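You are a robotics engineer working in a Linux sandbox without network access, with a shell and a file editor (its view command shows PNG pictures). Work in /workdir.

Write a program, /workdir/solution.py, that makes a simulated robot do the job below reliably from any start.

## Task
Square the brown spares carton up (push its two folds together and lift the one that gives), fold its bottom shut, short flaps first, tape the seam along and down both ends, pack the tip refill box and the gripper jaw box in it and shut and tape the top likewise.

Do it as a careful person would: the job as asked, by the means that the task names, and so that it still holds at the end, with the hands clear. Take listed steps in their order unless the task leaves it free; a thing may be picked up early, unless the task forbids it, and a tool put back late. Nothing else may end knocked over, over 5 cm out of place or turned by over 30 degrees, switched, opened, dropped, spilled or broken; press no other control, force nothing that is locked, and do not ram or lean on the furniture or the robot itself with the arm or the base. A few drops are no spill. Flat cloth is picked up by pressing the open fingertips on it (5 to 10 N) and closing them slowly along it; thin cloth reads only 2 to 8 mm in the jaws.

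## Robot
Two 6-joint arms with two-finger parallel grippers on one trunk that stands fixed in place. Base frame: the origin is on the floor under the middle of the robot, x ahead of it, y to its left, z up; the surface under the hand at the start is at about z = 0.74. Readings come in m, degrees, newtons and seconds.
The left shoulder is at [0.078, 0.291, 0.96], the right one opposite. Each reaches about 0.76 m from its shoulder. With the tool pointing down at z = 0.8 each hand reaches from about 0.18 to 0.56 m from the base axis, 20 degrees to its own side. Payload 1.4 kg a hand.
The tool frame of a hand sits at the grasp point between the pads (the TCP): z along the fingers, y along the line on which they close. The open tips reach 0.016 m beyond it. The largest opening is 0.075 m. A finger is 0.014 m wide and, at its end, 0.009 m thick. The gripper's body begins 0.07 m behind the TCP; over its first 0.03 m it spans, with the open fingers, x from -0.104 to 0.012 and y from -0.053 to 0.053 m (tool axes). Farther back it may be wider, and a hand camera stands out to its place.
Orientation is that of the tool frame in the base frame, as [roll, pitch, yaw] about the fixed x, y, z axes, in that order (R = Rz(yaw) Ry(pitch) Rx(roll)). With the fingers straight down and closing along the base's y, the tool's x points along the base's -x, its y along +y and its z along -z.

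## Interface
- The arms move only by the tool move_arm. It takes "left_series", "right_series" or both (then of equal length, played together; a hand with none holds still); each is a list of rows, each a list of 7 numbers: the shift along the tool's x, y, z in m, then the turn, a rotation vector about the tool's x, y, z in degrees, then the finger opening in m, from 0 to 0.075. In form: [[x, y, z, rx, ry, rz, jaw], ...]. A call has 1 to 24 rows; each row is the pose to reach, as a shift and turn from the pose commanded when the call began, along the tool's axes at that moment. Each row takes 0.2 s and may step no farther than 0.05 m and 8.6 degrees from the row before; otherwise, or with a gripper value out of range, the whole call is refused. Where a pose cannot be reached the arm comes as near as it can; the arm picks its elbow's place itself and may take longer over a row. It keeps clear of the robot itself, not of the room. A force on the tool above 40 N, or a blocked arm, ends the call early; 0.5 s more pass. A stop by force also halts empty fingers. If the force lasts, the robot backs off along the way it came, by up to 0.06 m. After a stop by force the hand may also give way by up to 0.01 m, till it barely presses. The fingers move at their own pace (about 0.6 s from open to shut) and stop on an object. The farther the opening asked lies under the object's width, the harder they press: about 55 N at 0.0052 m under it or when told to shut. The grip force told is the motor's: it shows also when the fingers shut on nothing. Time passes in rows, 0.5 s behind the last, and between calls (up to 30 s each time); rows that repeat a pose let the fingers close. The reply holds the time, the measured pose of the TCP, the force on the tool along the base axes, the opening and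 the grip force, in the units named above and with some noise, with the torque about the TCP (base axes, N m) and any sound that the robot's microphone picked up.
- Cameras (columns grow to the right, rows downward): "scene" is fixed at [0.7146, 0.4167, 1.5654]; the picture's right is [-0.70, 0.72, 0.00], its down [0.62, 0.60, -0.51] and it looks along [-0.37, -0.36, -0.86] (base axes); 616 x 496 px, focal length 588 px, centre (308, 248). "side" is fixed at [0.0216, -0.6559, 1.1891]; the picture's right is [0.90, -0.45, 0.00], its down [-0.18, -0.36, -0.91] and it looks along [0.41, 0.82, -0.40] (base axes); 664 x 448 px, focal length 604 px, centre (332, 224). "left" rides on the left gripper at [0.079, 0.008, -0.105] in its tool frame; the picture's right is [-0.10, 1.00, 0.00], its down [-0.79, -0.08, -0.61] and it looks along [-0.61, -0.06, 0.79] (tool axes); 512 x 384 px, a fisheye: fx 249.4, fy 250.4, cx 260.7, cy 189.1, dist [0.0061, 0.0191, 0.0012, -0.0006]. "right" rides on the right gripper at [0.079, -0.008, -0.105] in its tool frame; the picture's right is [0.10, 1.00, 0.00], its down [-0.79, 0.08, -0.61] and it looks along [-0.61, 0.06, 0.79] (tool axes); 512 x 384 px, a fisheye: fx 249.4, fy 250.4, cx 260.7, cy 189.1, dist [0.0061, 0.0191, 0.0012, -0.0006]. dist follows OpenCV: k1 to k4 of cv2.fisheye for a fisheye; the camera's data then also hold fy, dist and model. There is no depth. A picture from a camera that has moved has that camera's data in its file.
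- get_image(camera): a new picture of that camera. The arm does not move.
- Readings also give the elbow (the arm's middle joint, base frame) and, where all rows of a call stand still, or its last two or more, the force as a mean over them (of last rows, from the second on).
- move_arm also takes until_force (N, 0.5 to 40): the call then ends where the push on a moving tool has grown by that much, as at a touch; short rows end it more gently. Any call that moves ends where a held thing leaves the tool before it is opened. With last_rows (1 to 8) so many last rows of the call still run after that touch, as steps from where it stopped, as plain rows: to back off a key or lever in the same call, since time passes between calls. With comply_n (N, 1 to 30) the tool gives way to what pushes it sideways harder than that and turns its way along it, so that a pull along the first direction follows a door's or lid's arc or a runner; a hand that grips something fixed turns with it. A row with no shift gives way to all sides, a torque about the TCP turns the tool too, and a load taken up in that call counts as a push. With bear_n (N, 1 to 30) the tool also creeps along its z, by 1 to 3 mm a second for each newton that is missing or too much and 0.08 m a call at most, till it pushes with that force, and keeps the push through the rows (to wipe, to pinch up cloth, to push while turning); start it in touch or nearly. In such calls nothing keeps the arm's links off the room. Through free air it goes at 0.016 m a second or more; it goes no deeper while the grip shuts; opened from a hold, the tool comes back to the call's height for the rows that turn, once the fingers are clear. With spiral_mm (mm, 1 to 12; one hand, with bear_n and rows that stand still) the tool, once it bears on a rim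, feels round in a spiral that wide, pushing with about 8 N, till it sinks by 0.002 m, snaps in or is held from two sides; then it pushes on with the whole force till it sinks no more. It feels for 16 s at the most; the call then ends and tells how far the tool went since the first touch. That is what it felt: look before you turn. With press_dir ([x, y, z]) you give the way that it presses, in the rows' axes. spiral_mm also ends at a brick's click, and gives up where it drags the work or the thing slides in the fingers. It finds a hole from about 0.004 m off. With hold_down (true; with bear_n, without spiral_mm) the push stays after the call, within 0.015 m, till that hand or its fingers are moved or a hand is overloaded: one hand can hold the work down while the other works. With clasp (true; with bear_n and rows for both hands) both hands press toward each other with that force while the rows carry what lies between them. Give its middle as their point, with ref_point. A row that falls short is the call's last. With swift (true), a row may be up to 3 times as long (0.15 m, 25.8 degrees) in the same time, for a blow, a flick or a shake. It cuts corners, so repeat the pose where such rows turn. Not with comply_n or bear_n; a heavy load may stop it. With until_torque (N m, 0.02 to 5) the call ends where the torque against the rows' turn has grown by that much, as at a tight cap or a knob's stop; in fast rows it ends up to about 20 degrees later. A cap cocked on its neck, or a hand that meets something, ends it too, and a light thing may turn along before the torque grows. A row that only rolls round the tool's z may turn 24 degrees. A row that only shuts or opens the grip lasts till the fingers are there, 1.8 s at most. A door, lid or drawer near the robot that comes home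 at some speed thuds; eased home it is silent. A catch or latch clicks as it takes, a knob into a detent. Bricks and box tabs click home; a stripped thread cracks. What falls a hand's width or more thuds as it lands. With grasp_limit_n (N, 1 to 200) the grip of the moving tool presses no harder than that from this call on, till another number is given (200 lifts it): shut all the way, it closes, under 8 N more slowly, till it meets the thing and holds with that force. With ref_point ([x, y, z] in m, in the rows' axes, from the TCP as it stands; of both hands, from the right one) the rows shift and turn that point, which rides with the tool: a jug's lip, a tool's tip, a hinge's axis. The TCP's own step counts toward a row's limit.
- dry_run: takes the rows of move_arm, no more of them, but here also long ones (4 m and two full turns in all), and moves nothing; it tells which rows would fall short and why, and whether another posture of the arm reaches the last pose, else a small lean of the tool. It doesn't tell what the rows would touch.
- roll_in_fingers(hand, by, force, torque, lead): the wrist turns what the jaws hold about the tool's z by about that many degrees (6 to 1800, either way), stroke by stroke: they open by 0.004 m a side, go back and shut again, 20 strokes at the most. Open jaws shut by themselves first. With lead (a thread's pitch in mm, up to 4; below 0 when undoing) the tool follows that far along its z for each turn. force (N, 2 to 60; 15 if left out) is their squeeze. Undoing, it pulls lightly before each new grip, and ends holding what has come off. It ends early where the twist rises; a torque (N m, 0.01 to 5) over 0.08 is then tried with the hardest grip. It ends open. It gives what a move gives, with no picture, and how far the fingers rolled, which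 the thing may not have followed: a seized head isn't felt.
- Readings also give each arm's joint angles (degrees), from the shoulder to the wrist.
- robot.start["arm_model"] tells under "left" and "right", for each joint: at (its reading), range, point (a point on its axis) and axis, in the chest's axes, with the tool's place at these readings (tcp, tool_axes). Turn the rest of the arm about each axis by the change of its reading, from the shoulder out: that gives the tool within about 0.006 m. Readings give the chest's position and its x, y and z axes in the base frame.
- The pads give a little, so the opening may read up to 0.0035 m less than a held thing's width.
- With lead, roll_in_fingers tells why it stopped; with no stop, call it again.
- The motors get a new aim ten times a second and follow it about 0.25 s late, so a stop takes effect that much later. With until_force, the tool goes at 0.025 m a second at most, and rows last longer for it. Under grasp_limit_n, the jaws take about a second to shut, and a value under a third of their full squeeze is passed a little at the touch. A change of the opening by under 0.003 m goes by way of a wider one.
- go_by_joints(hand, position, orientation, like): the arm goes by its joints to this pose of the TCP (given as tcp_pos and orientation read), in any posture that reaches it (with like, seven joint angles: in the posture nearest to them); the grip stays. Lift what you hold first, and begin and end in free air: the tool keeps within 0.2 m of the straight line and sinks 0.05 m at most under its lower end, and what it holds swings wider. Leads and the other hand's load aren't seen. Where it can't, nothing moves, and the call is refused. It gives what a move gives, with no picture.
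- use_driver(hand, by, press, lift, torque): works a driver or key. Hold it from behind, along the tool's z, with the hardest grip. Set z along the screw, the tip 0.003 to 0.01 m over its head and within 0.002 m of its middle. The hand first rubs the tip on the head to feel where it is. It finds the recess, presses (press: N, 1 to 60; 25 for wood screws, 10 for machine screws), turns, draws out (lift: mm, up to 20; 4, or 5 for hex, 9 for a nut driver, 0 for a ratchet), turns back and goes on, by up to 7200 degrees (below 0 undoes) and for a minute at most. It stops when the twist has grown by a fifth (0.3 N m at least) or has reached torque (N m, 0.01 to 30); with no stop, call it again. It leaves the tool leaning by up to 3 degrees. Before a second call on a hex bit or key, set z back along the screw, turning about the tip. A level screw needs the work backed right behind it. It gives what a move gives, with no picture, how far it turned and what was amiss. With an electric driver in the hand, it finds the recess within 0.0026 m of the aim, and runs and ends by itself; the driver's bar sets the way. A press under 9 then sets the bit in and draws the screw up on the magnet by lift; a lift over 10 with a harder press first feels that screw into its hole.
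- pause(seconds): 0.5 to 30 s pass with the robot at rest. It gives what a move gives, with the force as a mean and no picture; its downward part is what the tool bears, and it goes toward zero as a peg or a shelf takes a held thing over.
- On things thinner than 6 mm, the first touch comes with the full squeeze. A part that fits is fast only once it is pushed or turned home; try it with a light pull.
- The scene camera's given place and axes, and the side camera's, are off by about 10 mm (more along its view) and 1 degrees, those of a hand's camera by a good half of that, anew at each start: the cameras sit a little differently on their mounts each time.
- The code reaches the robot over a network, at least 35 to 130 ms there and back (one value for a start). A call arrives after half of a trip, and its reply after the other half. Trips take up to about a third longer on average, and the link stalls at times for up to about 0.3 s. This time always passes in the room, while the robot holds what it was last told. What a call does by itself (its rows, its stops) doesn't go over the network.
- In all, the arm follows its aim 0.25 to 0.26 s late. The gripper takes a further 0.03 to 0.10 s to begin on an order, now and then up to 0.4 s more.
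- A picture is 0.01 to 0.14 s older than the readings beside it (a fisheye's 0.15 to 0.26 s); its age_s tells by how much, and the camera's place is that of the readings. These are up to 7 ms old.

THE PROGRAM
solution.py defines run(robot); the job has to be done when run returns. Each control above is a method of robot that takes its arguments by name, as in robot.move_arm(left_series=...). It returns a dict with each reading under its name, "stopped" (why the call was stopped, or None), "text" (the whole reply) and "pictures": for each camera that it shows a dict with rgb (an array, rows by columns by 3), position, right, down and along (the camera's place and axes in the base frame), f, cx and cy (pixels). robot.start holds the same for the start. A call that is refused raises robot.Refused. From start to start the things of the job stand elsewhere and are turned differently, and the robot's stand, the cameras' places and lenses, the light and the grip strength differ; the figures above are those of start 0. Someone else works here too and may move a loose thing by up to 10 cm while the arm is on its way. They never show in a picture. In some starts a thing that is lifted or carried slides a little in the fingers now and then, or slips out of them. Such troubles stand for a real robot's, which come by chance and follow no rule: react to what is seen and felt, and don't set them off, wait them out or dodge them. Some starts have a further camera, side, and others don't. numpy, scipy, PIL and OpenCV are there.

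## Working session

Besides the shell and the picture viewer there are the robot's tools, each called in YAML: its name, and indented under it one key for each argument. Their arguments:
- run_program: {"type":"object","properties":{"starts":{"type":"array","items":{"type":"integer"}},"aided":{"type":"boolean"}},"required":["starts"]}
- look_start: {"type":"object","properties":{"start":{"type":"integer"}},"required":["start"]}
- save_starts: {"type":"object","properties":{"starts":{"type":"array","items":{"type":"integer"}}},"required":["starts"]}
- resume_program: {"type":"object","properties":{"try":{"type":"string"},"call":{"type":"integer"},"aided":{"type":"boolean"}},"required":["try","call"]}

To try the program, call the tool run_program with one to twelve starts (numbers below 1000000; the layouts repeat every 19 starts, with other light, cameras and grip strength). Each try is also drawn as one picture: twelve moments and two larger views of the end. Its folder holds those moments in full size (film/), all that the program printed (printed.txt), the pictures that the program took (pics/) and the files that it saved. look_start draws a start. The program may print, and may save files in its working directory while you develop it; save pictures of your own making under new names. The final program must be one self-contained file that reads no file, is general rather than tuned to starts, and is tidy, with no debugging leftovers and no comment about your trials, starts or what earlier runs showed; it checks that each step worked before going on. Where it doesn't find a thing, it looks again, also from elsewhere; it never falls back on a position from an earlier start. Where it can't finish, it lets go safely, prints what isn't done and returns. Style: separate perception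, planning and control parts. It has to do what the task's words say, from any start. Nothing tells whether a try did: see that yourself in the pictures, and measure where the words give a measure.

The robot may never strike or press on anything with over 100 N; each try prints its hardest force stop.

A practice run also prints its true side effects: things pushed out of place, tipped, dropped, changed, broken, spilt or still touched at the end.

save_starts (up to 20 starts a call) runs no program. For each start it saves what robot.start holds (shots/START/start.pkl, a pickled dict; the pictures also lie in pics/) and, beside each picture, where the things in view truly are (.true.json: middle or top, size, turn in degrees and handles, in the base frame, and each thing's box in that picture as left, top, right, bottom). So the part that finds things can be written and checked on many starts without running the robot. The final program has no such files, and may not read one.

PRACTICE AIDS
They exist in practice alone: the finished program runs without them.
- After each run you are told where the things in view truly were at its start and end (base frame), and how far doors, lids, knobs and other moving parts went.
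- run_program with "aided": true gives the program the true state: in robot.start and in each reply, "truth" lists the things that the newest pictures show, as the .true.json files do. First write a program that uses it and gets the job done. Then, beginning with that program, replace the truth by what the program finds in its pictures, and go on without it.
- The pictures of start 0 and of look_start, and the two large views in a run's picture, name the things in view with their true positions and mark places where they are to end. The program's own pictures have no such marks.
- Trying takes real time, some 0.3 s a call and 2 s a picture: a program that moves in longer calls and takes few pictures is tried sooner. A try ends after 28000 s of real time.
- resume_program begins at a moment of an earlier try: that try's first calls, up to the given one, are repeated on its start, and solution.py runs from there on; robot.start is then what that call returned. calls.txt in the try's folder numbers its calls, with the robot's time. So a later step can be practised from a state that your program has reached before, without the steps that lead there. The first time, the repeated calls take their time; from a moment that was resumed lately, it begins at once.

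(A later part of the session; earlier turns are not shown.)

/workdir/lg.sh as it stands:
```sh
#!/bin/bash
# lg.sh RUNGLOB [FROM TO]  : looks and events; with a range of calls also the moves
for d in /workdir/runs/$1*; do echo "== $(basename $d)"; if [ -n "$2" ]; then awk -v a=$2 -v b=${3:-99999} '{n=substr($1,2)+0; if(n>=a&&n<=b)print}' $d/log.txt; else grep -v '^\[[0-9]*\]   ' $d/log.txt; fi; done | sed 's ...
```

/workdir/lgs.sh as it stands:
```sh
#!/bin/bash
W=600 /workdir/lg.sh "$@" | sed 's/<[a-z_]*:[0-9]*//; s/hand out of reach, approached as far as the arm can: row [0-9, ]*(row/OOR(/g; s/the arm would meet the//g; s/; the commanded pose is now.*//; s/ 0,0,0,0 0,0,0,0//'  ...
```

```bash
cd /workdir; C=200 ./lgs.sh 065_start1 130 270 | grep "push_folds\|calib\|confirm" | cut -c1-150;  ./lgs.sh 065_start1 | grep "calib ";  for s in 9 11; do echo $s; C=200 ./lgs.sh 065_start$s 130 320 | grep "push_folds:3[45][0-9]\|push_folds:36[0-9]" | cut -c1-150; done
```

```text
[136] L14 confirm:82 carton seen 275/285 s1.8 1s [371 -9 746] y-94 up0.0 w2 err [-1 -1 0] 0.2
[137] push_folds:346 l e[0 -1 -2] w0 F[0 0 1] r e[-1 -3 -3] w0 F[0 1 0] 
[138] push_folds:347 l e[-3 0 -3] w0 F[0 2 8] r e[-2 -8 -5] w0 F[0 -4 9] 
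[139] push_folds:350 l e[-3 -12 -1] w0 F[-1 -1 1] r e[-3 -14 -3] w0 F[0 -11 9] | [372 -23 746] y-94 r90 p0 w2 0,-0,0,0
[140] push_folds:350 l e[-4 -4 -2] w0 F[-1 5 1] r e[-7 -4 -1] w0 F[-1 -6 3] | [373 -13 746] y-94 r90 p-0 w2 0,-0,0,0
[141] push_folds:350 l e[-7 -2 -2] w0 F[0 4 1] r e[-8 -2 -2] w0 F[0 -5 0] | [373 -10 746] y-94 r90 p0 w2 0,-0,0,0
[141] INTERRUPTED push_folds:355 the fingers missed the folds
[159] L16 confirm:82 carton seen 252/266 s1.8 1s [370 -10 746] y-93 up0.0 w2 err [-3 -1 0] 0.8
[160] push_folds:346 l e[2 -3 0] w0 F[0 0 0] r e[-1 1 1] w0 F[0 0 1] 
[161] push_folds:347 l e[-4 -1 -4] w0 F[1 2 4] r e[-4 -2 -4] w0 F[0 -4 9] 
[162] push_folds:350 l e[-3 6 -2] w0 F[-1 7 4] r e[-6 4 0] w0 F[1 -6 1] | [373 -1 746] y-93 r90 p0 w2 0,-0,0,0
[163] push_folds:350 l e[-4 1 -3] w0 F[-1 5 2] r e[-9 0 -1] w0 F[1 -8 2] | [371 -6 746] y-93 r90 p-0 w2 0,-0,0,0
[164] push_folds:350 l e[-8 1 -3] w0 F[-1 5 1] r e[-7 0 -1] w0 F[1 -5 0] | [371 -6 746] y-91 r90 p-0 w2 0,-0,0,0
[164] INTERRUPTED push_folds:355 the fingers missed the folds
[181] L18 confirm:82 carton seen 277/290 s1.8 1s [369 -6 746] y-91 up0.0 w2 err [-3 -1 0] 0.4
[182] push_folds:346 l e[-3 -1 -1] w0 F[0 1 1] r e[0 -3 0] w0 F[0 1 1] 
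[183] push_folds:347 l e[-3 -1 -3] w0 F[0 2 6] r e[-3 -8 -5] w0 F[0 -3 9] 
[184] push_folds:350 l e[-3 -7 -1] w0 F[-1 1 0] r e[-3 -15 -3] w0 F[1 -10 10] | [371 -12 746] y-91 r90 p-0 w2 0,-0,0,0
[185] push_folds:350 l e[-6 -5 -2] w0 F[0 6 2] r e[-6 -5 -2] w0 F[0 -5 2] | [371 -9 746] y-91 r90 p0 w2 0,-0,0,0
[186] push_folds:350 l e[-10 -2 -3] w0 F[0 4 0] r e[-8 -2 -3] w0 F[1 -7 3] | [371 -6 746] y-92 r90 p-0 w2 0,-0,0,0
[186] INTERRUPTED push_folds:355 the fingers missed the folds
[205] L20 confirm:82 carton seen 269/285 s1.7 1s [370 -6 746] y-91 up0.0 w2 err [-1 0 0] 0.6
[206] push_folds:346 l e[0 0 0] w0 F[-1 0 1] r e[1 -1 -1] w0 F[0 0 2] 
[207] push_folds:347 l e[-4 1 -4] w0 F[0 2 8] r e[-5 -2 -5] w0 F[0 -4 6] 
[208] push_folds:350 l e[-4 4 -2] w0 F[-2 8 3] r e[-5 3 -1] w0 F[-1 -4 2] | [371 1 746] y-91 r90 p0 w2 0,-0,0,0
[209] push_folds:350 l e[-5 1 -1] w0 F[-2 5 1] r e[-10 0 -1] w0 F[0 -7 2] | [369 -2 746] y-91 r90 p-0 w2 0,-0,0,0
[210] push_folds:350 l e[-5 0 -2] w0 F[0 7 3] r e[-12 0 -2] w0 F[0 -6 2] 
[210] INTERRUPTED push_folds:355 the fingers missed the folds
[227] L22 confirm:82 carton seen 257/273 s1.8 1s [365 -1 746] y-89 up0.0 w2 err [-3 -1 0] 0.2
[228] push_folds:346 l e[1 -3 1] w0 F[0 -1 0] r e[-1 1 0] w0 F[0 -1 1] 
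[229] push_folds:347 l e[-5 -1 -4] w0 F[0 2 3] r e[-5 -2 -5] w0 F[0 -4 8] 
[230] push_folds:350 l e[-3 2 -1] w0 F[-3 6 1] r e[-5 1 -1] w0 F[1 -5 2] | [369 4 746] y-89 r90 p-0 w2 0,-0,0,0
[231] push_folds:350 l e[-2 1 -2] w0 F[-1 5 1] r e[-10 0 -1] w0 F[1 -7 1] | [369 3 746] y-89 r90 p-0 w2 0,-0,0,0
[232] push_folds:350 l e[-10 2 -2] w0 F[-1 5 0] r e[-8 1 -2] w0 F[1 -5 1] | [368 4 746] y-87 r90 p-0 w2 0,-0,0,0
[232] INTERRUPTED push_folds:355 the fingers missed the folds
[250] L24 confirm:82 carton seen 280/297 s1.7 1s [367 4 746] y-88 up0.0 w2 err [-1 0 0] 0.1
[251] push_folds:346 l e[0 -1 -1] w0 F[0 0 1] r e[1 -3 -2] w0 F[0 -1 1] | [369 5 746] y-88 r90 p0 w2 0,0,0,0
[252] push_folds:347 l e[-3 1 -3] w0 F[0 3 7] r e[-2 -8 -5] w0 F[0 -3 8] 
[253] push_folds:350 l e[-2 0 -2] w0 F[-2 6 3] r e[-1 -1 -2] w0 F[0 -4 3] | [369 6 746] y-88 r90 p-0 w2 0,0,0,0
[254] push_folds:350 l e[-4 -3 -2] w0 F[-1 5 1] r e[-8 -3 -1] w0 F[0 -6 4] | [368 4 746] y-88 r90 p-0 w2 0,0,0,0
[255] push_folds:350 l e[-9 -3 -2] w0 F[0 4 1] r e[-7 -2 -2] w0 F[0 -4 1] | [368 5 746] y-88 r90 p0 w2 0,0,0,0
[256] push_folds:357 l e[-12 -4 2] w0 F[-2 8 7] r e[-7 0 0] w0 F[-1 -8 10] | [368 4 746] y-88 r90 p0 w2 0,0,0,0
[257] push_folds:362 l e[-10 -3 2] w0 F[-3 10 3] r e[-3 -1 -2] w0 F[0 -8 0] | [368 5 759] y-88 r90 p4 w2 0,0,0,0
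[258] push_folds:362 l e[-10 -5 2] w0 F[-2 16 5] r e[-2 2 2] w0 F[2 -14 0] | [368 5 761] y-88 r90 p5 w2 0,0,0,0
[259] push_folds:362 l e[-10 -6 2] w0 F[-4 20 6] r e[-2 4 2] w0 F[2 -18 0] | [368 4 761] y-88 r90 p5 w2 0,0,0,0
[260] push_folds:362 l e[-10 -7 2] w0 F[-2 24 7] r e[-3 5 4] w0 F[0 -21 1] | [369 4 761] y-88 r90 p5 w2 0,0,0,0
[261] push_folds:362 l e[-10 -8 3] w0 F[-3 26 6] r e[-2 6 7] w0 F[2 -24 1] | [369 4 763] y-88 r90 p5 w2 0,0,0,0
[262] push_folds:362 l e[-10 -9 3] w0 F[-4 29 7] r e[-2 7 7] w0 F[2 -28 1] | [369 4 763] y-88 r90 p6 w2 0,0,0,0
[263] push_folds:369 l e[-1 -12 6] w0 F[0 5 10] r e[0 1 0] w0 F[1 -6 0] | [371 14 780] y-88 r90 p11 w2 0,0,0,0
[264] push_folds:369 l e[-4 -8 7] w0 F[0 3 9] r e[2 -11 0] w0 F[0 -10 0] | [372 21 794] y-88 r90 p16 w2 0,0,0,0
[265] push_folds:369 l e[-5 2 6] w0 F[0 7 10] r e[3 -31 -5] w0 F[0 -12 3] | [372 33 804] y-88 r90 p20 w2 0,0,0,0
[265] INTERRUPTED push_folds:371 the folds did not give
[140] L14 confirm:82 carton seen 264/276 s1.8 1s [378 -3 746] y-91 up0.0 w2 err [-2 -2 0] 0.6
[141] push_folds:346 l e[-1 0 0] w0 F[0 1 0] r e[-1 -1 -1] w0 F[0 -1 2] | [379 -1 746] y-91 r90 p0 w2 0,0,0,0
[142] push_folds:347 l e[-4 0 -4] w0 F[0 1 1] r e[-2 -3 -2] w0 F[0 -3 10] 
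[143] push_folds:350 l e[-4 1 -1] w0 F[-3 5 2] r e[-4 3 -1] w0 F[0 -6 2] | [379 3 746] y-91 r90 p-0 w2 0,0,0,0
[144] push_folds:357 l e[-4 -1 0] w0 F[-2 8 6] r e[-5 1 1] w0 F[-1 -10 10] | [379 3 746] y-91 r90 p0 w2 0,0,0,0
[145] push_folds:362 l e[-4 0 0] w0 F[-2 11 6] r e[-3 2 0] w0 F[-1 -8 -1] | [378 4 760] y-91 r90 p5 w2 0,0,0,0
[146] push_folds:362 l e[-4 -4 1] w0 F[-2 17 6] r e[-2 4 2] w0 F[-1 -15 0] | [378 4 761] y-91 r90 p5 w2 0,0,0,0
[147] push_folds:362 l e[-4 -6 1] w0 F[-2 19 8] r e[-3 8 4] w0 F[0 -16 1] | [378 6 762] y-91 r90 p0 w15 0,0,0,0
[148] push_folds:362 l e[-4 -7 2] w0 F[-2 23 8] r e[-2 10 6] w0 F[-1 -20 2] | [378 6 763] y-91 r90 p-0 w16 0,0,0,0
[149] push_folds:362 l e[-4 -9 4] w0 F[-2 28 14] r e[-2 12 9] w0 F[0 -23 3] | [378 6 764] y-91 r90 p-0 w17 0,0,0,0
[150] push_folds:362 l e[-4 -10 5] w0 F[-2 29 13] r e[-2 13 11] w0 F[-1 -25 4] | [378 6 765] y-91 r90 p-0 w18 0,0,0,0
[151] push_folds:369 l e[-4 -3 4] w0 F[-1 7 9] r e[-2 6 3] w0 F[0 -5 0] | [378 12 779] y-91 r90 p1 w28 0,0,0,0
[152] push_folds:369 l e[-4 -2 5] w0 F[0 5 8] r e[-2 -1 -1] w0 F[-1 -5 0] | [378 19 791] y-91 r90 p2 w38 0,0,0,0
[153] push_folds:369 l e[-4 1 2] w0 F[0 5 6] r e[-1 4 2] w0 F[0 -3 1] | [379 43 806] y-91 r90 p0 w64 0,0,0,0
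[154] push_folds:369 l e[-4 3 -1] w0 F[0 3 5] r e[-2 7 3] w0 F[-2 -3 4] | [379 67 814] y-92 r90 p-0 w86 0,0,0,0
[155] push_folds:369 l e[-1 5 -2] w0 F[-3 4 3] r e[-4 13 0] w0 F[-2 -2 6] | [380 90 813] y-92 r90 p-1 w106 0,0,0,0
[156] push_folds:372 l e[4 2 -1] w0 F[-1 0 -1] | [379 91 811] y-92 r90 p-0 w106 0,0,0,0
[157] push_folds:374 r e[-3 8 0] w0 F[-2 0 5] | [380 106 805] y-92 r90 p0 w119 0,0,0,0
[158] push_folds:374 r e[-2 -9 -16] w0 F[-2 -3 1] | [380 121 795] y-91 r90 p-0 w133 0,0,0,0
[159] push_folds:374 r e[1 -8 -2] w0 F[-2 -4 8] | [383 137 793] y-91 r90 p-0 w135 0,0,0,0
[161] push_folds:377 r e[-9 -13 -25] w0 F[2 0 0] | [382 111 812] y-92 r90 p-0 w102 0,0,0,0
[162] push_folds:377 r e[-7 -8 -16] w0 F[2 1 0] | [381 95 814] y-92 r90 p-0 w89 0,0,0,0
[163] push_folds:378 r e[-2 0 -2] w0 F[-1 0 0] 
[178] L16 confirm:82 carton seen 219/236 s2.2 1s [381 94 814] y-92 up0.0 w89 err [0 -1 0] 0.2 truew89 0,0,0,0 0,0,0,0
[205] L18 confirm:82 carton seen 196/254 s2.1 1s [359 3 862] y-88 up1.0 w77 1,5,-0,0 0,0,0,0 err [2 0 1] 0.2 truew76
[224] L20 confirm:82 carton seen 203/234 s1.9 1s [351 1 862] y-91 up1.0 w91 1,2,2,-2 0,0,0,0 err [2 0 1] 0.2 truew91
[242] L22 confirm:82 carton seen 254/285 s2.2 1s [353 3 862] y-91 up1.0 w89 1,97,-1,99 0,0,0,0 err [3 -1 1] 0.4 truew88 0,95,0,95 -0,0,1,0
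[267] L24 confirm:82 carton seen 245/268 s1.9 1s [431 -49 862] y-33 up1.0 w87 0,97,-4,99 0,0,0,0 err [3 0 1] 0.2 truew87 0,95,-1,95 1,0,-1,0
[151] L14 confirm:82 carton seen 197/201 s1.8 1s [414 6 746] y-121 up0.0 w2 err [-2 1 0] 0.0
[168] L16 confirm:82 carton seen 220/224 s1.8 1s [363 -8 746] y-96 up0.0 w2 err [0 0 0] 0.3
[185] L18 confirm:82 carton seen 259/276 s1.9 1s [360 -10 746] y-94 up0.0 w2 err [-4 1 0] 0.1
[186] push_folds:346 l e[-3 -1 -2] w0 F[1 0 0] r e[1 0 -1] w0 F[1 -1 1] 
[187] push_folds:347 l e[-3 -1 -3] w0 F[0 2 8] r e[-4 -1 -4] w0 F[1 -4 7] 
[188] push_folds:350 l e[-3 5 -2] w0 F[-1 8 5] r e[-4 4 -2] w0 F[-1 -4 1] | [364 -4 746] y-95 r90 p0 w2 0,0,0,0
[189] push_folds:350 l e[-3 -1 -2] w0 F[-2 6 2] r e[-12 0 -2] w0 F[-1 -8 4] | [361 -10 746] y-95 r90 p-0 w2 0,0,0,0
[190] push_folds:350 l e[-7 0 -2] w0 F[1 5 2] r e[-10 0 -2] w0 F[0 -8 3] | [361 -10 746] y-94 r90 p-0 w2 0,0,0,0
[190] INTERRUPTED push_folds:355 the fingers missed the folds
[207] L20 confirm:82 carton seen 258/270 s1.9 1s [367 -5 746] y-94 up0.0 w2 err [-2 1 0] 0.3
[208] push_folds:346 l e[-2 -1 -3] w0 F[0 0 0] r e[3 0 2] w0 F[-1 -1 0] 
[209] push_folds:347 l e[-2 -1 -3] w0 F[0 1 7] r e[-4 0 -3] w0 F[-1 -4 10] 
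[210] push_folds:350 l e[-2 6 -2] w0 F[1 8 5] r e[-5 5 -1] w0 F[-1 -4 1] | [369 -1 746] y-95 r90 p0 w2 0,-0,0,0
[211] push_folds:350 l e[-2 -1 -2] w0 F[-1 6 2] r e[-11 0 -1] w0 F[-1 -7 3] | [366 -7 746] y-95 r90 p-0 w2 0,-0,0,0
[212] push_folds:350 l e[-7 0 -3] w0 F[0 5 -1] r e[-10 1 -2] w0 F[0 -6 0] | [366 -7 746] y-94 r90 p-0 w2 0,-0,0,0
[213] push_folds:357 l e[-10 1 0] w0 F[0 10 7] r e[-9 2 1] w0 F[-2 -12 10] | [366 -6 747] y-94 r90 p-2 w2 0,0,0,0
[214] push_folds:362 l e[-3 -31 1] w0 F[-1 1 0] r e[-3 24 12] w0 F[0 0 -1] | [366 -40 746] y-96 r90 p-0 w2 0,0,0,0
[215] push_folds:369 l e[-1 -27 1] w0 F[0 -1 2] r e[4 20 12] w0 F[1 0 -1] | [366 -42 746] y-96 r90 p0 w2 0,0,0,0
[216] push_folds:369 l e[1 -23 1] w0 F[0 0 2] r e[1 17 8] w0 F[0 -1 -2] 
[217] push_folds:369 l e[0 -14 0] w0 F[0 0 0] r e[1 15 5] w0 F[0 0 -1] 
[218] push_folds:369 l e[0 -10 0] w0 F[-2 -1 1] r e[-2 12 -1] w0 F[-2 -1 0] 
[219] push_folds:369 l e[-4 -5 -1] w0 F[-2 -1 1] r e[-3 1 -19] w0 F[-1 -1 0] 
[220] push_folds:372 l e[2 1 -1] w0 F[0 0 -1] 
[221] push_folds:374 r e[-6 -11 -23] w0 F[-2 -1 0] 
[222] push_folds:374 r e[-5 -8 -17] w0 F[-1 -2 0] 
[223] push_folds:374 r e[-6 -9 -17] w0 F[-1 -1 0] 
[225] push_folds:377 r e[-10 -13 -23] w0 F[1 1 0] 
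[226] push_folds:377 r e[-8 -9 -15] w0 F[2 1 0] 
[227] push_folds:378 r e[-3 -2 -2] w0 F[0 -1 -1] 
[242] L22 confirm:82 carton seen 212/222 s1.9 1s [366 -42 746] y-96 up0.0 w2 err [0 0 0] 0.4
[257] L24 confirm:82 carton seen 271/285 s1.9 1s [362 -7 746] y-90 up0.0 w2 err [-2 2 0] 0.2
[258] push_folds:346 l e[1 -2 1] w0 F[0 0 0] r e[-1 -1 0] w0 F[0 0 1] 
[259] push_folds:347 l e[-4 0 -2] w0 F[1 2 8] r e[-3 -6 -3] w0 F[0 -4 10] 
[260] push_folds:350 l e[-3 -13 -1] w0 F[-1 2 1] r e[-3 -13 -3] w0 F[-1 -11 9] | [364 -21 746] y-91 r90 p-0 w2 0,0,0,0
[261] push_folds:350 l e[-5 -4 -1] w0 F[-2 5 0] r e[-7 -3 -2] w0 F[-1 -6 1] | [365 -11 746] y-91 r90 p-0 w2 0,0,0,0
[262] push_folds:357 l e[-6 -2 0] w0 F[-2 10 7] r e[-7 0 1] w0 F[-2 -8 10] | [366 -11 746] y-91 r90 p0 w2 0,0,0,0
[263] push_folds:362 l e[-5 -2 0] w0 F[-2 9 6] r e[-2 0 0] w0 F[0 -7 -1] | [366 -11 761] y-91 r90 p5 w2 0,0,0,0
[264] push_folds:362 l e[-5 -5 1] w0 F[-1 16 8] r e[-2 3 2] w0 F[0 -14 0] 
[265] push_folds:362 l e[-5 -8 2] w0 F[-2 19 10] r e[-2 3 3] w0 F[-2 -16 1] | [366 -11 762] y-91 r90 p5 w2 0,0,0,0
[266] push_folds:362 l e[-5 -9 2] w0 F[-1 21 8] r e[-3 4 4] w0 F[-1 -21 0] 
[267] push_folds:362 l e[-5 -10 2] w0 F[-2 25 8] r e[-3 5 5] w0 F[-1 -25 1] | [365 -11 763] y-91 r90 p5 w2 0,0,0,0
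[268] push_folds:362 l e[-5 -12 2] w0 F[-2 28 7] r e[-4 6 5] w0 F[-1 -26 0] | [365 -11 763] y-91 r90 p5 w2 0,-0,0,0
[269] push_folds:369 l e[-3 -5 4] w0 F[-2 5 8] r e[-3 -10 -2] w0 F[0 -10 0] | [366 -8 778] y-91 r90 p11 w2 0,-0,0,0
[270] push_folds:369 l e[-2 2 4] w0 F[0 6 10] r e[-5 -18 -2] w0 F[-1 -12 2] | [366 3 792] y-92 r90 p15 w2 0,-0,0,0
[150] L14 confirm:82 carton seen 238/243 s2.0 1s [379 55 746] y-85 up0.0 w2 err [-1 -1 0] 0.0
[166] L16 confirm:82 carton seen 215/229 s2.0 1s [370 1 746] y-88 up0.0 w2 err [-4 1 0] 0.5
[167] push_folds:346 l e[-4 0 -1] w0 F[1 0 1] r e[0 -1 -2] w0 F[0 0 0] | [374 0 746] y-88 r90 p0 w2 0,-0,0,0
[168] push_folds:347 l e[-3 0 -2] w0 F[0 2 8] r e[-3 -6 -5] w0 F[0 -2 9] 
[169] push_folds:350 l e[-2 -3 -1] w0 F[-3 5 2] r e[-4 0 -2] w0 F[0 -3 2] | [374 -1 746] y-88 r90 p-0 w2 0,-0,0,0
[170] push_folds:357 l e[-2 -1 0] w0 F[-3 10 7] r e[-4 1 0] w0 F[-1 -8 10] 
[171] push_folds:362 l e[-2 0 0] w0 F[-3 10 6] r e[-5 1 -1] w0 F[0 -7 0] | [371 0 760] y-89 r90 p5 w2 0,-0,0,0
[172] push_folds:362 l e[-2 -4 1] w0 F[-3 16 7] r e[-6 5 1] w0 F[0 -13 0] | [371 1 760] y-89 r90 p0 w14 0,-0,0,0
[173] push_folds:362 l e[-2 -6 1] w0 F[-3 19 7] r e[-6 7 4] w0 F[0 -18 2] | [371 1 762] y-89 r90 p-0 w15 0,-0,0,0
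[174] push_folds:362 l e[-2 -7 1] w0 F[-2 23 7] r e[-6 9 6] w0 F[1 -19 2] | [371 1 763] y-89 r90 p0 w16 0,-0,0,0
[175] push_folds:362 l e[-2 -9 1] w0 F[-4 26 7] r e[-6 10 8] w0 F[0 -23 3] | [371 2 763] y-89 r90 p0 w16 0,-0,0,0
[176] push_folds:362 l e[-2 -10 5] w0 F[-4 28 12] r e[-7 12 9] w0 F[1 -26 3] 
[177] push_folds:369 l e[-2 -3 5] w0 F[0 7 8] r e[-3 5 2] w0 F[0 -5 -2] | [372 7 781] y-89 r90 p2 w25 0,-0,0,0
[178] push_folds:369 l e[-2 -2 4] w0 F[1 5 9] r e[-3 -2 -1] w0 F[-1 -5 0] | [372 14 793] y-89 r90 p3 w36 0,-0,0,0
[179] push_folds:369 l e[-3 0 2] w0 F[0 4 6] r e[-1 2 -1] w0 F[0 -2 -1] | [372 37 806] y-89 r90 p0 w63 0,-0,0,0
[180] push_folds:369 l e[-3 2 -1] w0 F[0 4 4] r e[-4 7 0] w0 F[-1 -3 2] | [370 61 813] y-90 r90 p-0 w87 0,-0,0,0
[181] push_folds:369 l e[-2 3 -1] w0 F[-2 5 5] r e[-5 9 -2] w0 F[-3 -1 5] | [370 82 813] y-90 r90 p-1 w105 0,-0,0,0
[182] push_folds:372 l e[5 0 -2] w0 F[0 0 -1] | [370 83 811] y-90 r90 p0 w104 0,-0,0,0
[183] push_folds:374 r e[-3 6 -3] w0 F[-2 0 5] | [370 99 805] y-90 r90 p0 w118 0,-0,0,0
[184] push_folds:374 r e[-3 4 -4] w0 F[-2 -2 3] | [370 114 795] y-90 r90 p0 w133 0,-0,0,0
[185] push_folds:374 r e[1 -6 4] w0 F[-3 -5 8] | [373 123 793] y-90 r90 p-0 w135 0,-0,0,0
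[187] push_folds:377 r e[-9 -14 -23] w0 F[2 1 0] | [373 100 810] y-90 r90 p0 w109 0,-0,0,0
[188] push_folds:377 r e[-7 -8 -15] w0 F[3 1 0] | [373 76 814] y-90 r90 p-0 w89 0,-0,0,0
[189] push_folds:378 r e[-1 0 -2] w0 F[1 0 -1] 
[203] L18 confirm:82 carton seen 100/107 s3.0 1s [372 77 814] y-91 up0.0 w89 err [-1 0 0] 0.8 truew89 0,-0,0,0 0,-0,0,0
[226] L20 confirm:82 carton seen 144/171 s2.2 1s [353 -2 862] y-91 up1.0 w90 1,6,2,2 0,0,0,0 err [-2 0 1] 0.2 truew90 0,-0,0,0 1,-0,0,0
[244] L22 confirm:82 carton seen 169/199 s2.7 1s [355 -1 862] y-92 up1.0 w89 -0,97,-1,99 0,0,0,0 err [-3 -1 1] 0.8 truew88 0,95,0,96 -1,-0,2,0
[266] L24 confirm:82 carton seen 126/148 s3.1 1s [425 -31 862] y-33 up1.0 w88 0,97,0,99 0,0,0,0 err [0 0 1] 0.5 truew87 0,95,0,96 0,-0,0,0
[55] calib llllllllLrrrrrrrrrRS [2. 0.1 0.2 -1.3 2.5 -1.9] [-0.7 0.8 -0.5 2. 2.4 -0.1] [-9.3 3.9 -17.1 -0.1 0.7 1. ] [-1.2 6.1 -9.7 -0.2 0. 0.3] [-0.5 0.3 9.8 0.1 0.5 -0.
[57] calib lllllllllLrrrrrrrrRS [0.9 0.3 0.5 0.1 3.4 -2.7] [-0.2 -0.3 0.8 -0.2 -0.7 0.6] [-5. 3.8 -7.5 -0.3 0.5 0.4] [2.1 -6.6 1.6 -0.2 0. 0.4] [-1.4 -4.7 -6.9 0.1 0.1 -0
[68] calib llllllllLrrrrrrrrrRS [-0.3 0.4 -0.1 0.5 3. 0.6] [0.1 0.3 -0.5 -1.4 -1. -0.1] [5. -9.6 17.6 -0.2 0.3 -0.7] [-0.8 1.3 9.6 0.1 0.1 0.4] [0.7 -2.6 2.9 -0.3 0.2 -0.
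[68] calib llllllllLrrrrrrrrrRS [0.1 0.1 0.1 0.5 1.5 -0.9] [1.1 0.4 -0.1 -0.4 1.9 -2. ] [4.5 8.4 -9.5 -0.2 -1. -0. ] [-0.8 -0.7 -1.5 0. 0.4 0.8] [3. -1. 0.3 -0.5 0.1 -0.5
9
[151] push_folds:346 l e[6 -4 2] w0 F[-1 0 1] r e[-2 0 -1] w0 F[0 0 2] 
[152] push_folds:347 l e[-1 -2 -3] w0 F[1 0 1] r e[-2 -1 -3] w0 F[0 -3 9] 
[153] push_folds:350 l e[5 -6 2] w0 F[-3 5 3] r e[-3 3 -2] w0 F[0 -5 1] | [375 -8 746] y-85 r90 p0 w2 0,0,0,0
[154] push_folds:357 l e[6 -4 4] w0 F[-2 9 7] r e[-3 2 1] w0 F[1 -11 9] | [375 -7 746] y-85 r90 p-0 w2 0,0,0,0
[155] push_folds:362 l e[9 -8 3] w0 F[0 6 4] r e[-3 2 0] w0 F[1 -8 -1] | [373 -5 761] y-86 r90 p5 w2 0,0,0,0
[156] push_folds:362 l e[9 -37 11] w0 F[-1 7 4] r e[-10 23 7] w0 F[1 -9 -1] | [368 14 764] y-87 r90 p6 w2 0,0,0,0
[157] push_folds:369 l e[10 -31 11] w0 F[0 -1 0] r e[-7 25 10] w0 F[0 0 0] | [369 17 746] y-87 r90 p-0 w2 0,-0,0,0
[158] push_folds:369 l e[8 -18 5] w0 F[2 -1 0] r e[-6 19 5] w0 F[0 0 -1] 
[159] push_folds:369 l e[4 -12 4] w0 F[0 -1 0] r e[-5 17 2] w0 F[0 -1 -1] | [369 18 746] y-87 r90 p-0 w2 0,-0,0,0
[160] push_folds:369 l e[3 -10 3] w0 F[1 0 1] r e[-4 15 1] w0 F[-1 1 0] | [369 18 746] y-86 r90 p-0 w2 0,-0,0,0
[161] push_folds:369 l e[2 -7 2] w0 F[0 0 2] r e[-6 4 -20] w0 F[-3 -1 0] 
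[201] push_folds:346 l e[5 -2 2] w0 F[1 0 1] r e[1 0 0] w0 F[0 0 0] 
[202] push_folds:347 l e[-2 -1 -4] w0 F[0 1 0] r e[-3 -1 -2] w0 F[0 -3 10] 
[203] push_folds:350 l e[0 -1 -1] w0 F[-2 6 1] r e[-5 5 -1] w0 F[2 -6 2] | [368 -6 746] y-88 r90 p-0 w2 0,-0,0,0
[204] push_folds:357 l e[0 -1 0] w0 F[-1 8 6] r e[-5 1 0] w0 F[0 -12 10] | [368 -7 746] y-88 r90 p-0 w2 0,-0,0,0
[205] push_folds:362 l e[0 0 0] w0 F[-2 10 5] r e[-4 1 1] w0 F[0 -8 0] | [367 -6 761] y-88 r90 p5 w2 0,-0,0,0
[206] push_folds:362 l e[1 -3 1] w0 F[-3 17 9] r e[-4 6 4] w0 F[1 -15 0] | [367 -5 762] y-89 r90 p0 w15 0,-0,0,0
[207] push_folds:362 l e[1 -5 1] w0 F[-3 20 6] r e[-4 7 5] w0 F[1 -19 1] | [367 -5 763] y-89 r90 p-0 w16 0,-0,0,0
[208] push_folds:362 l e[1 -7 1] w0 F[-3 24 8] r e[-4 9 8] w0 F[0 -20 3] | [367 -5 764] y-89 r90 p0 w17 0,-0,0,0
[209] push_folds:362 l e[2 -8 1] w0 F[-2 26 8] r e[-4 12 12] w0 F[2 -24 5] | [367 -4 767] y-89 r90 p0 w19 0,-0,0,0
[210] push_folds:362 l e[2 -9 1] w0 F[-3 29 9] r e[-5 16 20] w0 F[1 -27 8] | [367 -2 771] y-89 r90 p0 w22 0,-0,0,0
[211] push_folds:369 l e[-1 -1 0] w0 F[1 4 6] r e[-1 12 7] w0 F[1 -3 -1] | [367 3 783] y-88 r89 p1 w31 0,-0,0,0
[212] push_folds:369 l e[0 0 0] w0 F[2 4 4] r e[-2 2 2] w0 F[0 -5 0] | [366 10 795] y-89 r89 p3 w38 0,-0,0,0
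[213] push_folds:369 l e[-1 1 -1] w0 F[0 4 4] r e[-5 6 0] w0 F[-1 -2 -1] | [364 32 809] y-89 r90 p-1 w64 0,-0,0,0
[214] push_folds:369 l e[-1 2 -2] w0 F[0 4 5] r e[-4 7 1] w0 F[-3 -3 2] | [364 57 817] y-89 r90 p-2 w86 0,-0,0,0
[215] push_folds:369 l e[-1 4 -2] w0 F[-2 4 4] r e[-5 11 0] w0 F[-3 -2 6] | [364 79 817] y-89 r90 p-2 w104 0,-0,0,0
11
[186] push_folds:346 l e[-3 -1 -2] w0 F[1 0 0] r e[1 0 -1] w0 F[1 -1 1] 
[187] push_folds:347 l e[-3 -1 -3] w0 F[0 2 8] r e[-4 -1 -4] w0 F[1 -4 7] 
[188] push_folds:350 l e[-3 5 -2] w0 F[-1 8 5] r e[-4 4 -2] w0 F[-1 -4 1] | [364 -4 746] y-95 r90 p0 w2 0,0,0,0
[189] push_folds:350 l e[-3 -1 -2] w0 F[-2 6 2] r e[-12 0 -2] w0 F[-1 -8 4] | [361 -10 746] y-95 r90 p-0 w2 0,0,0,0
[190] push_folds:350 l e[-7 0 -2] w0 F[1 5 2] r e[-10 0 -2] w0 F[0 -8 3] | [361 -10 746] y-94 r90 p-0 w2 0,0,0,0
[190] INTERRUPTED push_folds:355 the fingers missed the folds
[208] push_folds:346 l e[-2 -1 -3] w0 F[0 0 0] r e[3 0 2] w0 F[-1 -1 0] 
[209] push_folds:347 l e[-2 -1 -3] w0 F[0 1 7] r e[-4 0 -3] w0 F[-1 -4 10] 
[210] push_folds:350 l e[-2 6 -2] w0 F[1 8 5] r e[-5 5 -1] w0 F[-1 -4 1] | [369 -1 746] y-95 r90 p0 w2 0,-0,0,0
[211] push_folds:350 l e[-2 -1 -2] w0 F[-1 6 2] r e[-11 0 -1] w0 F[-1 -7 3] | [366 -7 746] y-95 r90 p-0 w2 0,-0,0,0
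[212] push_folds:350 l e[-7 0 -3] w0 F[0 5 -1] r e[-10 1 -2] w0 F[0 -6 0] | [366 -7 746] y-94 r90 p-0 w2 0,-0,0,0
[213] push_folds:357 l e[-10 1 0] w0 F[0 10 7] r e[-9 2 1] w0 F[-2 -12 10] | [366 -6 747] y-94 r90 p-2 w2 0,0,0,0
[214] push_folds:362 l e[-3 -31 1] w0 F[-1 1 0] r e[-3 24 12] w0 F[0 0 -1] | [366 -40 746] y-96 r90 p-0 w2 0,0,0,0
[215] push_folds:369 l e[-1 -27 1] w0 F[0 -1 2] r e[4 20 12] w0 F[1 0 -1] | [366 -42 746] y-96 r90 p0 w2 0,0,0,0
[216] push_folds:369 l e[1 -23 1] w0 F[0 0 2] r e[1 17 8] w0 F[0 -1 -2] 
[217] push_folds:369 l e[0 -14 0] w0 F[0 0 0] r e[1 15 5] w0 F[0 0 -1] 
[218] push_folds:369 l e[0 -10 0] w0 F[-2 -1 1] r e[-2 12 -1] w0 F[-2 -1 0] 
[219] push_folds:369 l e[-4 -5 -1] w0 F[-2 -1 1] r e[-3 1 -19] w0 F[-1 -1 0] 
[258] push_folds:346 l e[1 -2 1] w0 F[0 0 0] r e[-1 -1 0] w0 F[0 0 1] 
[259] push_folds:347 l e[-4 0 -2] w0 F[1 2 8] r e[-3 -6 -3] w0 F[0 -4 10] 
[260] push_folds:350 l e[-3 -13 -1] w0 F[-1 2 1] r e[-3 -13 -3] w0 F[-1 -11 9] | [364 -21 746] y-91 r90 p-0 w2 0,0,0,0
[261] push_folds:350 l e[-5 -4 -1] w0 F[-2 5 0] r e[-7 -3 -2] w0 F[-1 -6 1] | [365 -11 746] y-91 r90 p-0 w2 0,0,0,0
[262] push_folds:357 l e[-6 -2 0] w0 F[-2 10 7] r e[-7 0 1] w0 F[-2 -8 10] | [366 -11 746] y-91 r90 p0 w2 0,0,0,0
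[263] push_folds:362 l e[-5 -2 0] w0 F[-2 9 6] r e[-2 0 0] w0 F[0 -7 -1] | [366 -11 761] y-91 r90 p5 w2 0,0,0,0
[264] push_folds:362 l e[-5 -5 1] w0 F[-1 16 8] r e[-2 3 2] w0 F[0 -14 0] 
[265] push_folds:362 l e[-5 -8 2] w0 F[-2 19 10] r e[-2 3 3] w0 F[-2 -16 1] | [366 -11 762] y-91 r90 p5 w2 0,0,0,0
[266] push_folds:362 l e[-5 -9 2] w0 F[-1 21 8] r e[-3 4 4] w0 F[-1 -21 0] 
[267] push_folds:362 l e[-5 -10 2] w0 F[-2 25 8] r e[-3 5 5] w0 F[-1 -25 1] | [365 -11 763] y-91 r90 p5 w2 0,0,0,0
[268] push_folds:362 l e[-5 -12 2] w0 F[-2 28 7] r e[-4 6 5] w0 F[-1 -26 0] | [365 -11 763] y-91 r90 p5 w2 0,-0,0,0
[269] push_folds:369 l e[-3 -5 4] w0 F[-2 5 8] r e[-3 -10 -2] w0 F[0 -10 0] | [366 -8 778] y-91 r90 p11 w2 0,-0,0,0
[270] push_folds:369 l e[-2 2 4] w0 F[0 6 10] r e[-5 -18 -2] w0 F[-1 -12 2] | [366 3 792] y-92 r90 p15 w2 0,-0,0,0
[271] push_folds:369 l e[-3 12 1] w0 F[1 9 11] r e[-7 -38 -8] w0 F[-1 -16 4] | [366 16 802] y-92 r90 p19 w2 0,-0,0,0
[304] push_folds:346 l e[-4 -2 -1] w0 F[0 0 0] r e[-2 -2 -2] w0 F[1 0 1] 
[305] push_folds:347 l e[-4 -2 -3] w0 F[0 2 6] r e[-3 -5 -3] w0 F[-1 -4 11] 
[306] push_folds:350 l e[-4 -9 -1] w0 F[-2 5 2] r e[-2 -8 -3] w0 F[1 -9 8] | [367 -16 746] y-92 r90 p-0 w2 0,0,0,0
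[307] push_folds:357 l e[-3 -2 0] w0 F[-3 10 7] r e[-1 2 1] w0 F[-1 -6 8] 
[308] push_folds:362 l e[-3 0 0] w0 F[-2 10 7] r e[0 0 0] w0 F[0 -7 -1] | [366 -15 761] y-93 r90 p5 w2 0,0,0,0
[309] push_folds:362 l e[-3 -4 1] w0 F[0 17 8] r e[0 3 3] w0 F[-1 -14 0] | [366 -14 762] y-93 r90 p3 w8 0,0,0,0
[310] push_folds:362 l e[-3 -5 1] w0 F[0 20 8] r e[-1 6 6] w0 F[-1 -17 1] | [365 -13 763] y-93 r90 p0 w16 0,0,0,0
[311] push_folds:362 l e[-3 -7 1] w0 F[-1 23 8] r e[-1 8 8] w0 F[-2 -20 3] | [365 -13 764] y-93 r90 p-0 w17 0,0,0,0
[312] push_folds:362 l e[-3 -9 1] w0 F[-1 26 8] r e[-1 10 9] w0 F[-2 -24 4] 
[313] push_folds:362 l e[-3 -10 4] w0 F[-1 29 12] r e[-1 11 11] w0 F[-1 -26 3] | [365 -12 765] y-93 r90 p0 w18 0,0,0,0
[314] push_folds:369 l e[-3 -2 4] w0 F[0 6 8] r e[-1 5 4] w0 F[0 -7 -1] | [366 -6 781] y-93 r90 p1 w30 0,0,0,0
[315] push_folds:369 l e[-3 -2 4] w0 F[1 5 9] r e[-1 1 1] w0 F[0 -5 0] | [366 3 793] y-93 r90 p1 w42 0,0,0,0
[316] push_folds:369 l e[-3 1 2] w0 F[-1 4 5] r e[0 5 2] w0 F[0 -3 1] | [367 25 808] y-93 r90 p0 w66 0,0,0,0
[317] push_folds:369 l e[-3 3 -1] w0 F[0 4 4] r e[-1 5 2] w0 F[-2 -3 3] | [368 49 814] y-93 r90 p-0 w86 0,0,0,0
[318] push_folds:369 l e[-2 5 -1] w0 F[-1 4 4] r e[-3 11 -1] w0 F[-2 -2 5] | [369 71 813] y-93 r90 p-1 w106 0,0,0,0
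```

```bash
cd /workdir; C=190 ./lgs.sh 065_start7 78 112 | cut -c1-180; C=190 ./lgs.sh 065_start7 698 812 | grep "^\[[0-9]*\] L\|INTERR\|tape \[\|go:" | cut -c1-180
```

```text
== 065_start7
[78] L4 find:69 leaflet seen 486/523 s1.7 6s [667 178 741] y-81 err [0 3 0] 0.4
[78] L5 find:69 tape gun seen 353/429 s1.8 10s [240 -429 769] y-0 err [4 -6 0] 0.7
[78] L6 find:69 tip refill box seen 223/235 s2.4 6s [387 369 761] y81 err [-2 1 0] 1.1
[78] L7 find:69 gripper jaw box seen 173/239 s2.1 5s [442 -192 758] y-70 err [0 -3 0] 0.4
[78] STEP square the carton up 138s cpu 66
[79] go:142 l e[2 1 0] w75 F[-1 1 -1] 
[81] go:142 r e[-4 1 0] w75 F[-2 0 0] 
[84] L8 confirm:82 gripper jaw box lost 0s [442 -192 758] y-70 err [82 -4 0] 0.4
[84] INTERRUPTED confirm:88 the gripper jaw box has moved
[86] back_off:224 l e[-5 -1 2] w75 F[0 0 -1] r e[-4 1 0] w75 F[-1 0 1] 
[87] view:58 l e[0 -3 1] w75 F[-2 1 -1] 
[89] INTERRUPTED view:58 a pose was out of reach
[89] view:58 r e[0 0 -1] w75 F[1 0 0] 
[91] back_off:224 l e[-2 -6 1] w75 F[-3 2 -2] r e[0 1 -1] w75 F[0 0 0] 
[93] INTERRUPTED view:58 a pose was out of reach
[93] view:58 r e[0 0 0] w75 F[1 1 0] 
[95] back_off:224 l e[-1 -7 2] w75 F[-2 1 -1] r e[0 0 0] w75 F[0 0 0] 
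[97] INTERRUPTED view:58 a pose was out of reach
[97] view:58 r e[0 0 0] w75 F[1 0 1] 
[99] back_off:224 l e[-1 -7 2] w75 F[-2 2 -2] r e[0 0 0] w75 F[0 -1 -1] 
[101] INTERRUPTED view:58 a pose was out of reach
[101] view:58 r e[0 0 0] w75 F[0 1 0] 
[103] back_off:224 l e[-1 -7 2] w75 F[-2 2 0] r e[0 0 0] w75 F[0 0 0] 
[105] view:58 r e[-5 1 -1] w75 F[1 1 1] 
[108] L9 find:69 gripper jaw box seen 97/124 s2.5 5s [364 -191 758] y-70 err [3 -3 0] 0.4
[109] go:142 l e[-4 3 2] w75 F[1 0 1] 
[111] go:142 r e[2 -1 0] w75 F[-2 0 0] 
[706] INTERRUPTED go:142 stopped in row 24 (right hand): the held thing left the tool
[706] go:142 r e[0 0 0] w0 F[0 0 0] 
[715] L68 find:69 carton lost 10s [429 -33 795] y-35 up1.0 w92 90,97,90,83 90,97,90,99 err [102 -437 1] 61.0 truew93 5,-21,-45,79 90,90,90,90
[721] L69 find:69 carton seen 128/213 s3.9 20s [324 413 795] y-95 up1.0 w92 90,97,90,83 90,97,90,99 err [-3 9 1] 1.3 truew93 5,-21,-45,79 90,90,90,99
[727] L70 find:69 tape gun lost 9s [254 -425 769] y-1 err [-20 -137 0] 18.4
[730] L71 find:69 tape gun lost 19s [254 -425 769] y-1 err [-20 -137 0] 18.4
[735] L72 find:69 tape gun seen 258/372 s2.0 23s [280 -294 769] y-19 err [7 -6 0] 0.9
[736] go:142 l e[-2 -1 0] w17 F[0 1 1] 
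[737] go:142 r e[1 5 0] w50 F[-2 -2 0] 
[741] L73 confirm:82 tape gun seen 109/141 s2.5 0s [279 -294 769] y-18 err [6 -6 0] 1.9
[745] go:142 r e[0 1 -1] w22 F[1 2 -4] 
[755] L74 find:69 tape gun seen 118/134 s2.5 0s [246 -431 769] y1 err [4 -6 0] 0.7
[756] go:142 r e[3 5 -2] w50 F[-1 -1 0] 
[760] L75 confirm:82 tape gun seen 128/148 s2.6 0s [248 -431 769] y2 err [7 -6 0] 2.1
[766] go:142 r e[-3 -2 0] w22 F[0 -1 -4] 
[777] L76 find:69 tape gun seen 144/159 s2.6 0s [245 -430 769] y1 err [2 -6 0] 0.4
[782] L77 find:69 carton lost 14s [324 413 795] y-95 up1.0 w92 90,97,90,83 90,97,90,99 err [-3 9 1] 1.1 truew93 5,-21,-45,79 90,90,90,90
[785] L78 find:69 carton lost 22s [324 413 795] y-95 up1.0 w92 90,97,90,83 90,97,90,99 err [-3 9 1] 1.1 truew93 5,-21,-45,79 90,90,90,90
[790] L79 find:69 carton seen 302/501 s1.7 30s [322 411 795] y-95 up1.0 w92 90,97,90,83 90,97,90,99 err [-5 7 1] 1.2 truew93 5,-21,-45,79 90,90,90,90
[790] tape [nan 93. 100.]
[795] L80 find:69 carton lost 8s [322 411 795] y-95 up1.0 w92 90,97,90,83 90,97,90,99 err [-5 7 1] 1.2 truew93 5,-21,-45,79 90,90,90,90
[798] L81 find:69 carton lost 11s [322 411 795] y-95 up1.0 w92 90,97,90,83 90,97,90,99 err [-5 7 1] 1.2 truew93 5,-21,-45,79 90,90,90,90
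[803] L82 find:69 carton lost 14s [322 411 795] y-95 up1.0 w92 90,97,90,83 90,97,90,99 err [-5 7 1] 1.2 truew93 5,-21,-45,79 90,90,90,90
[808] L83 find:69 carton lost 17s [322 411 795] y-95 up1.0 w92 90,97,90,83 90,97,90,99 err [-5 7 1] 1.2 truew93 5,-21,-45,79 90,90,90,90
```

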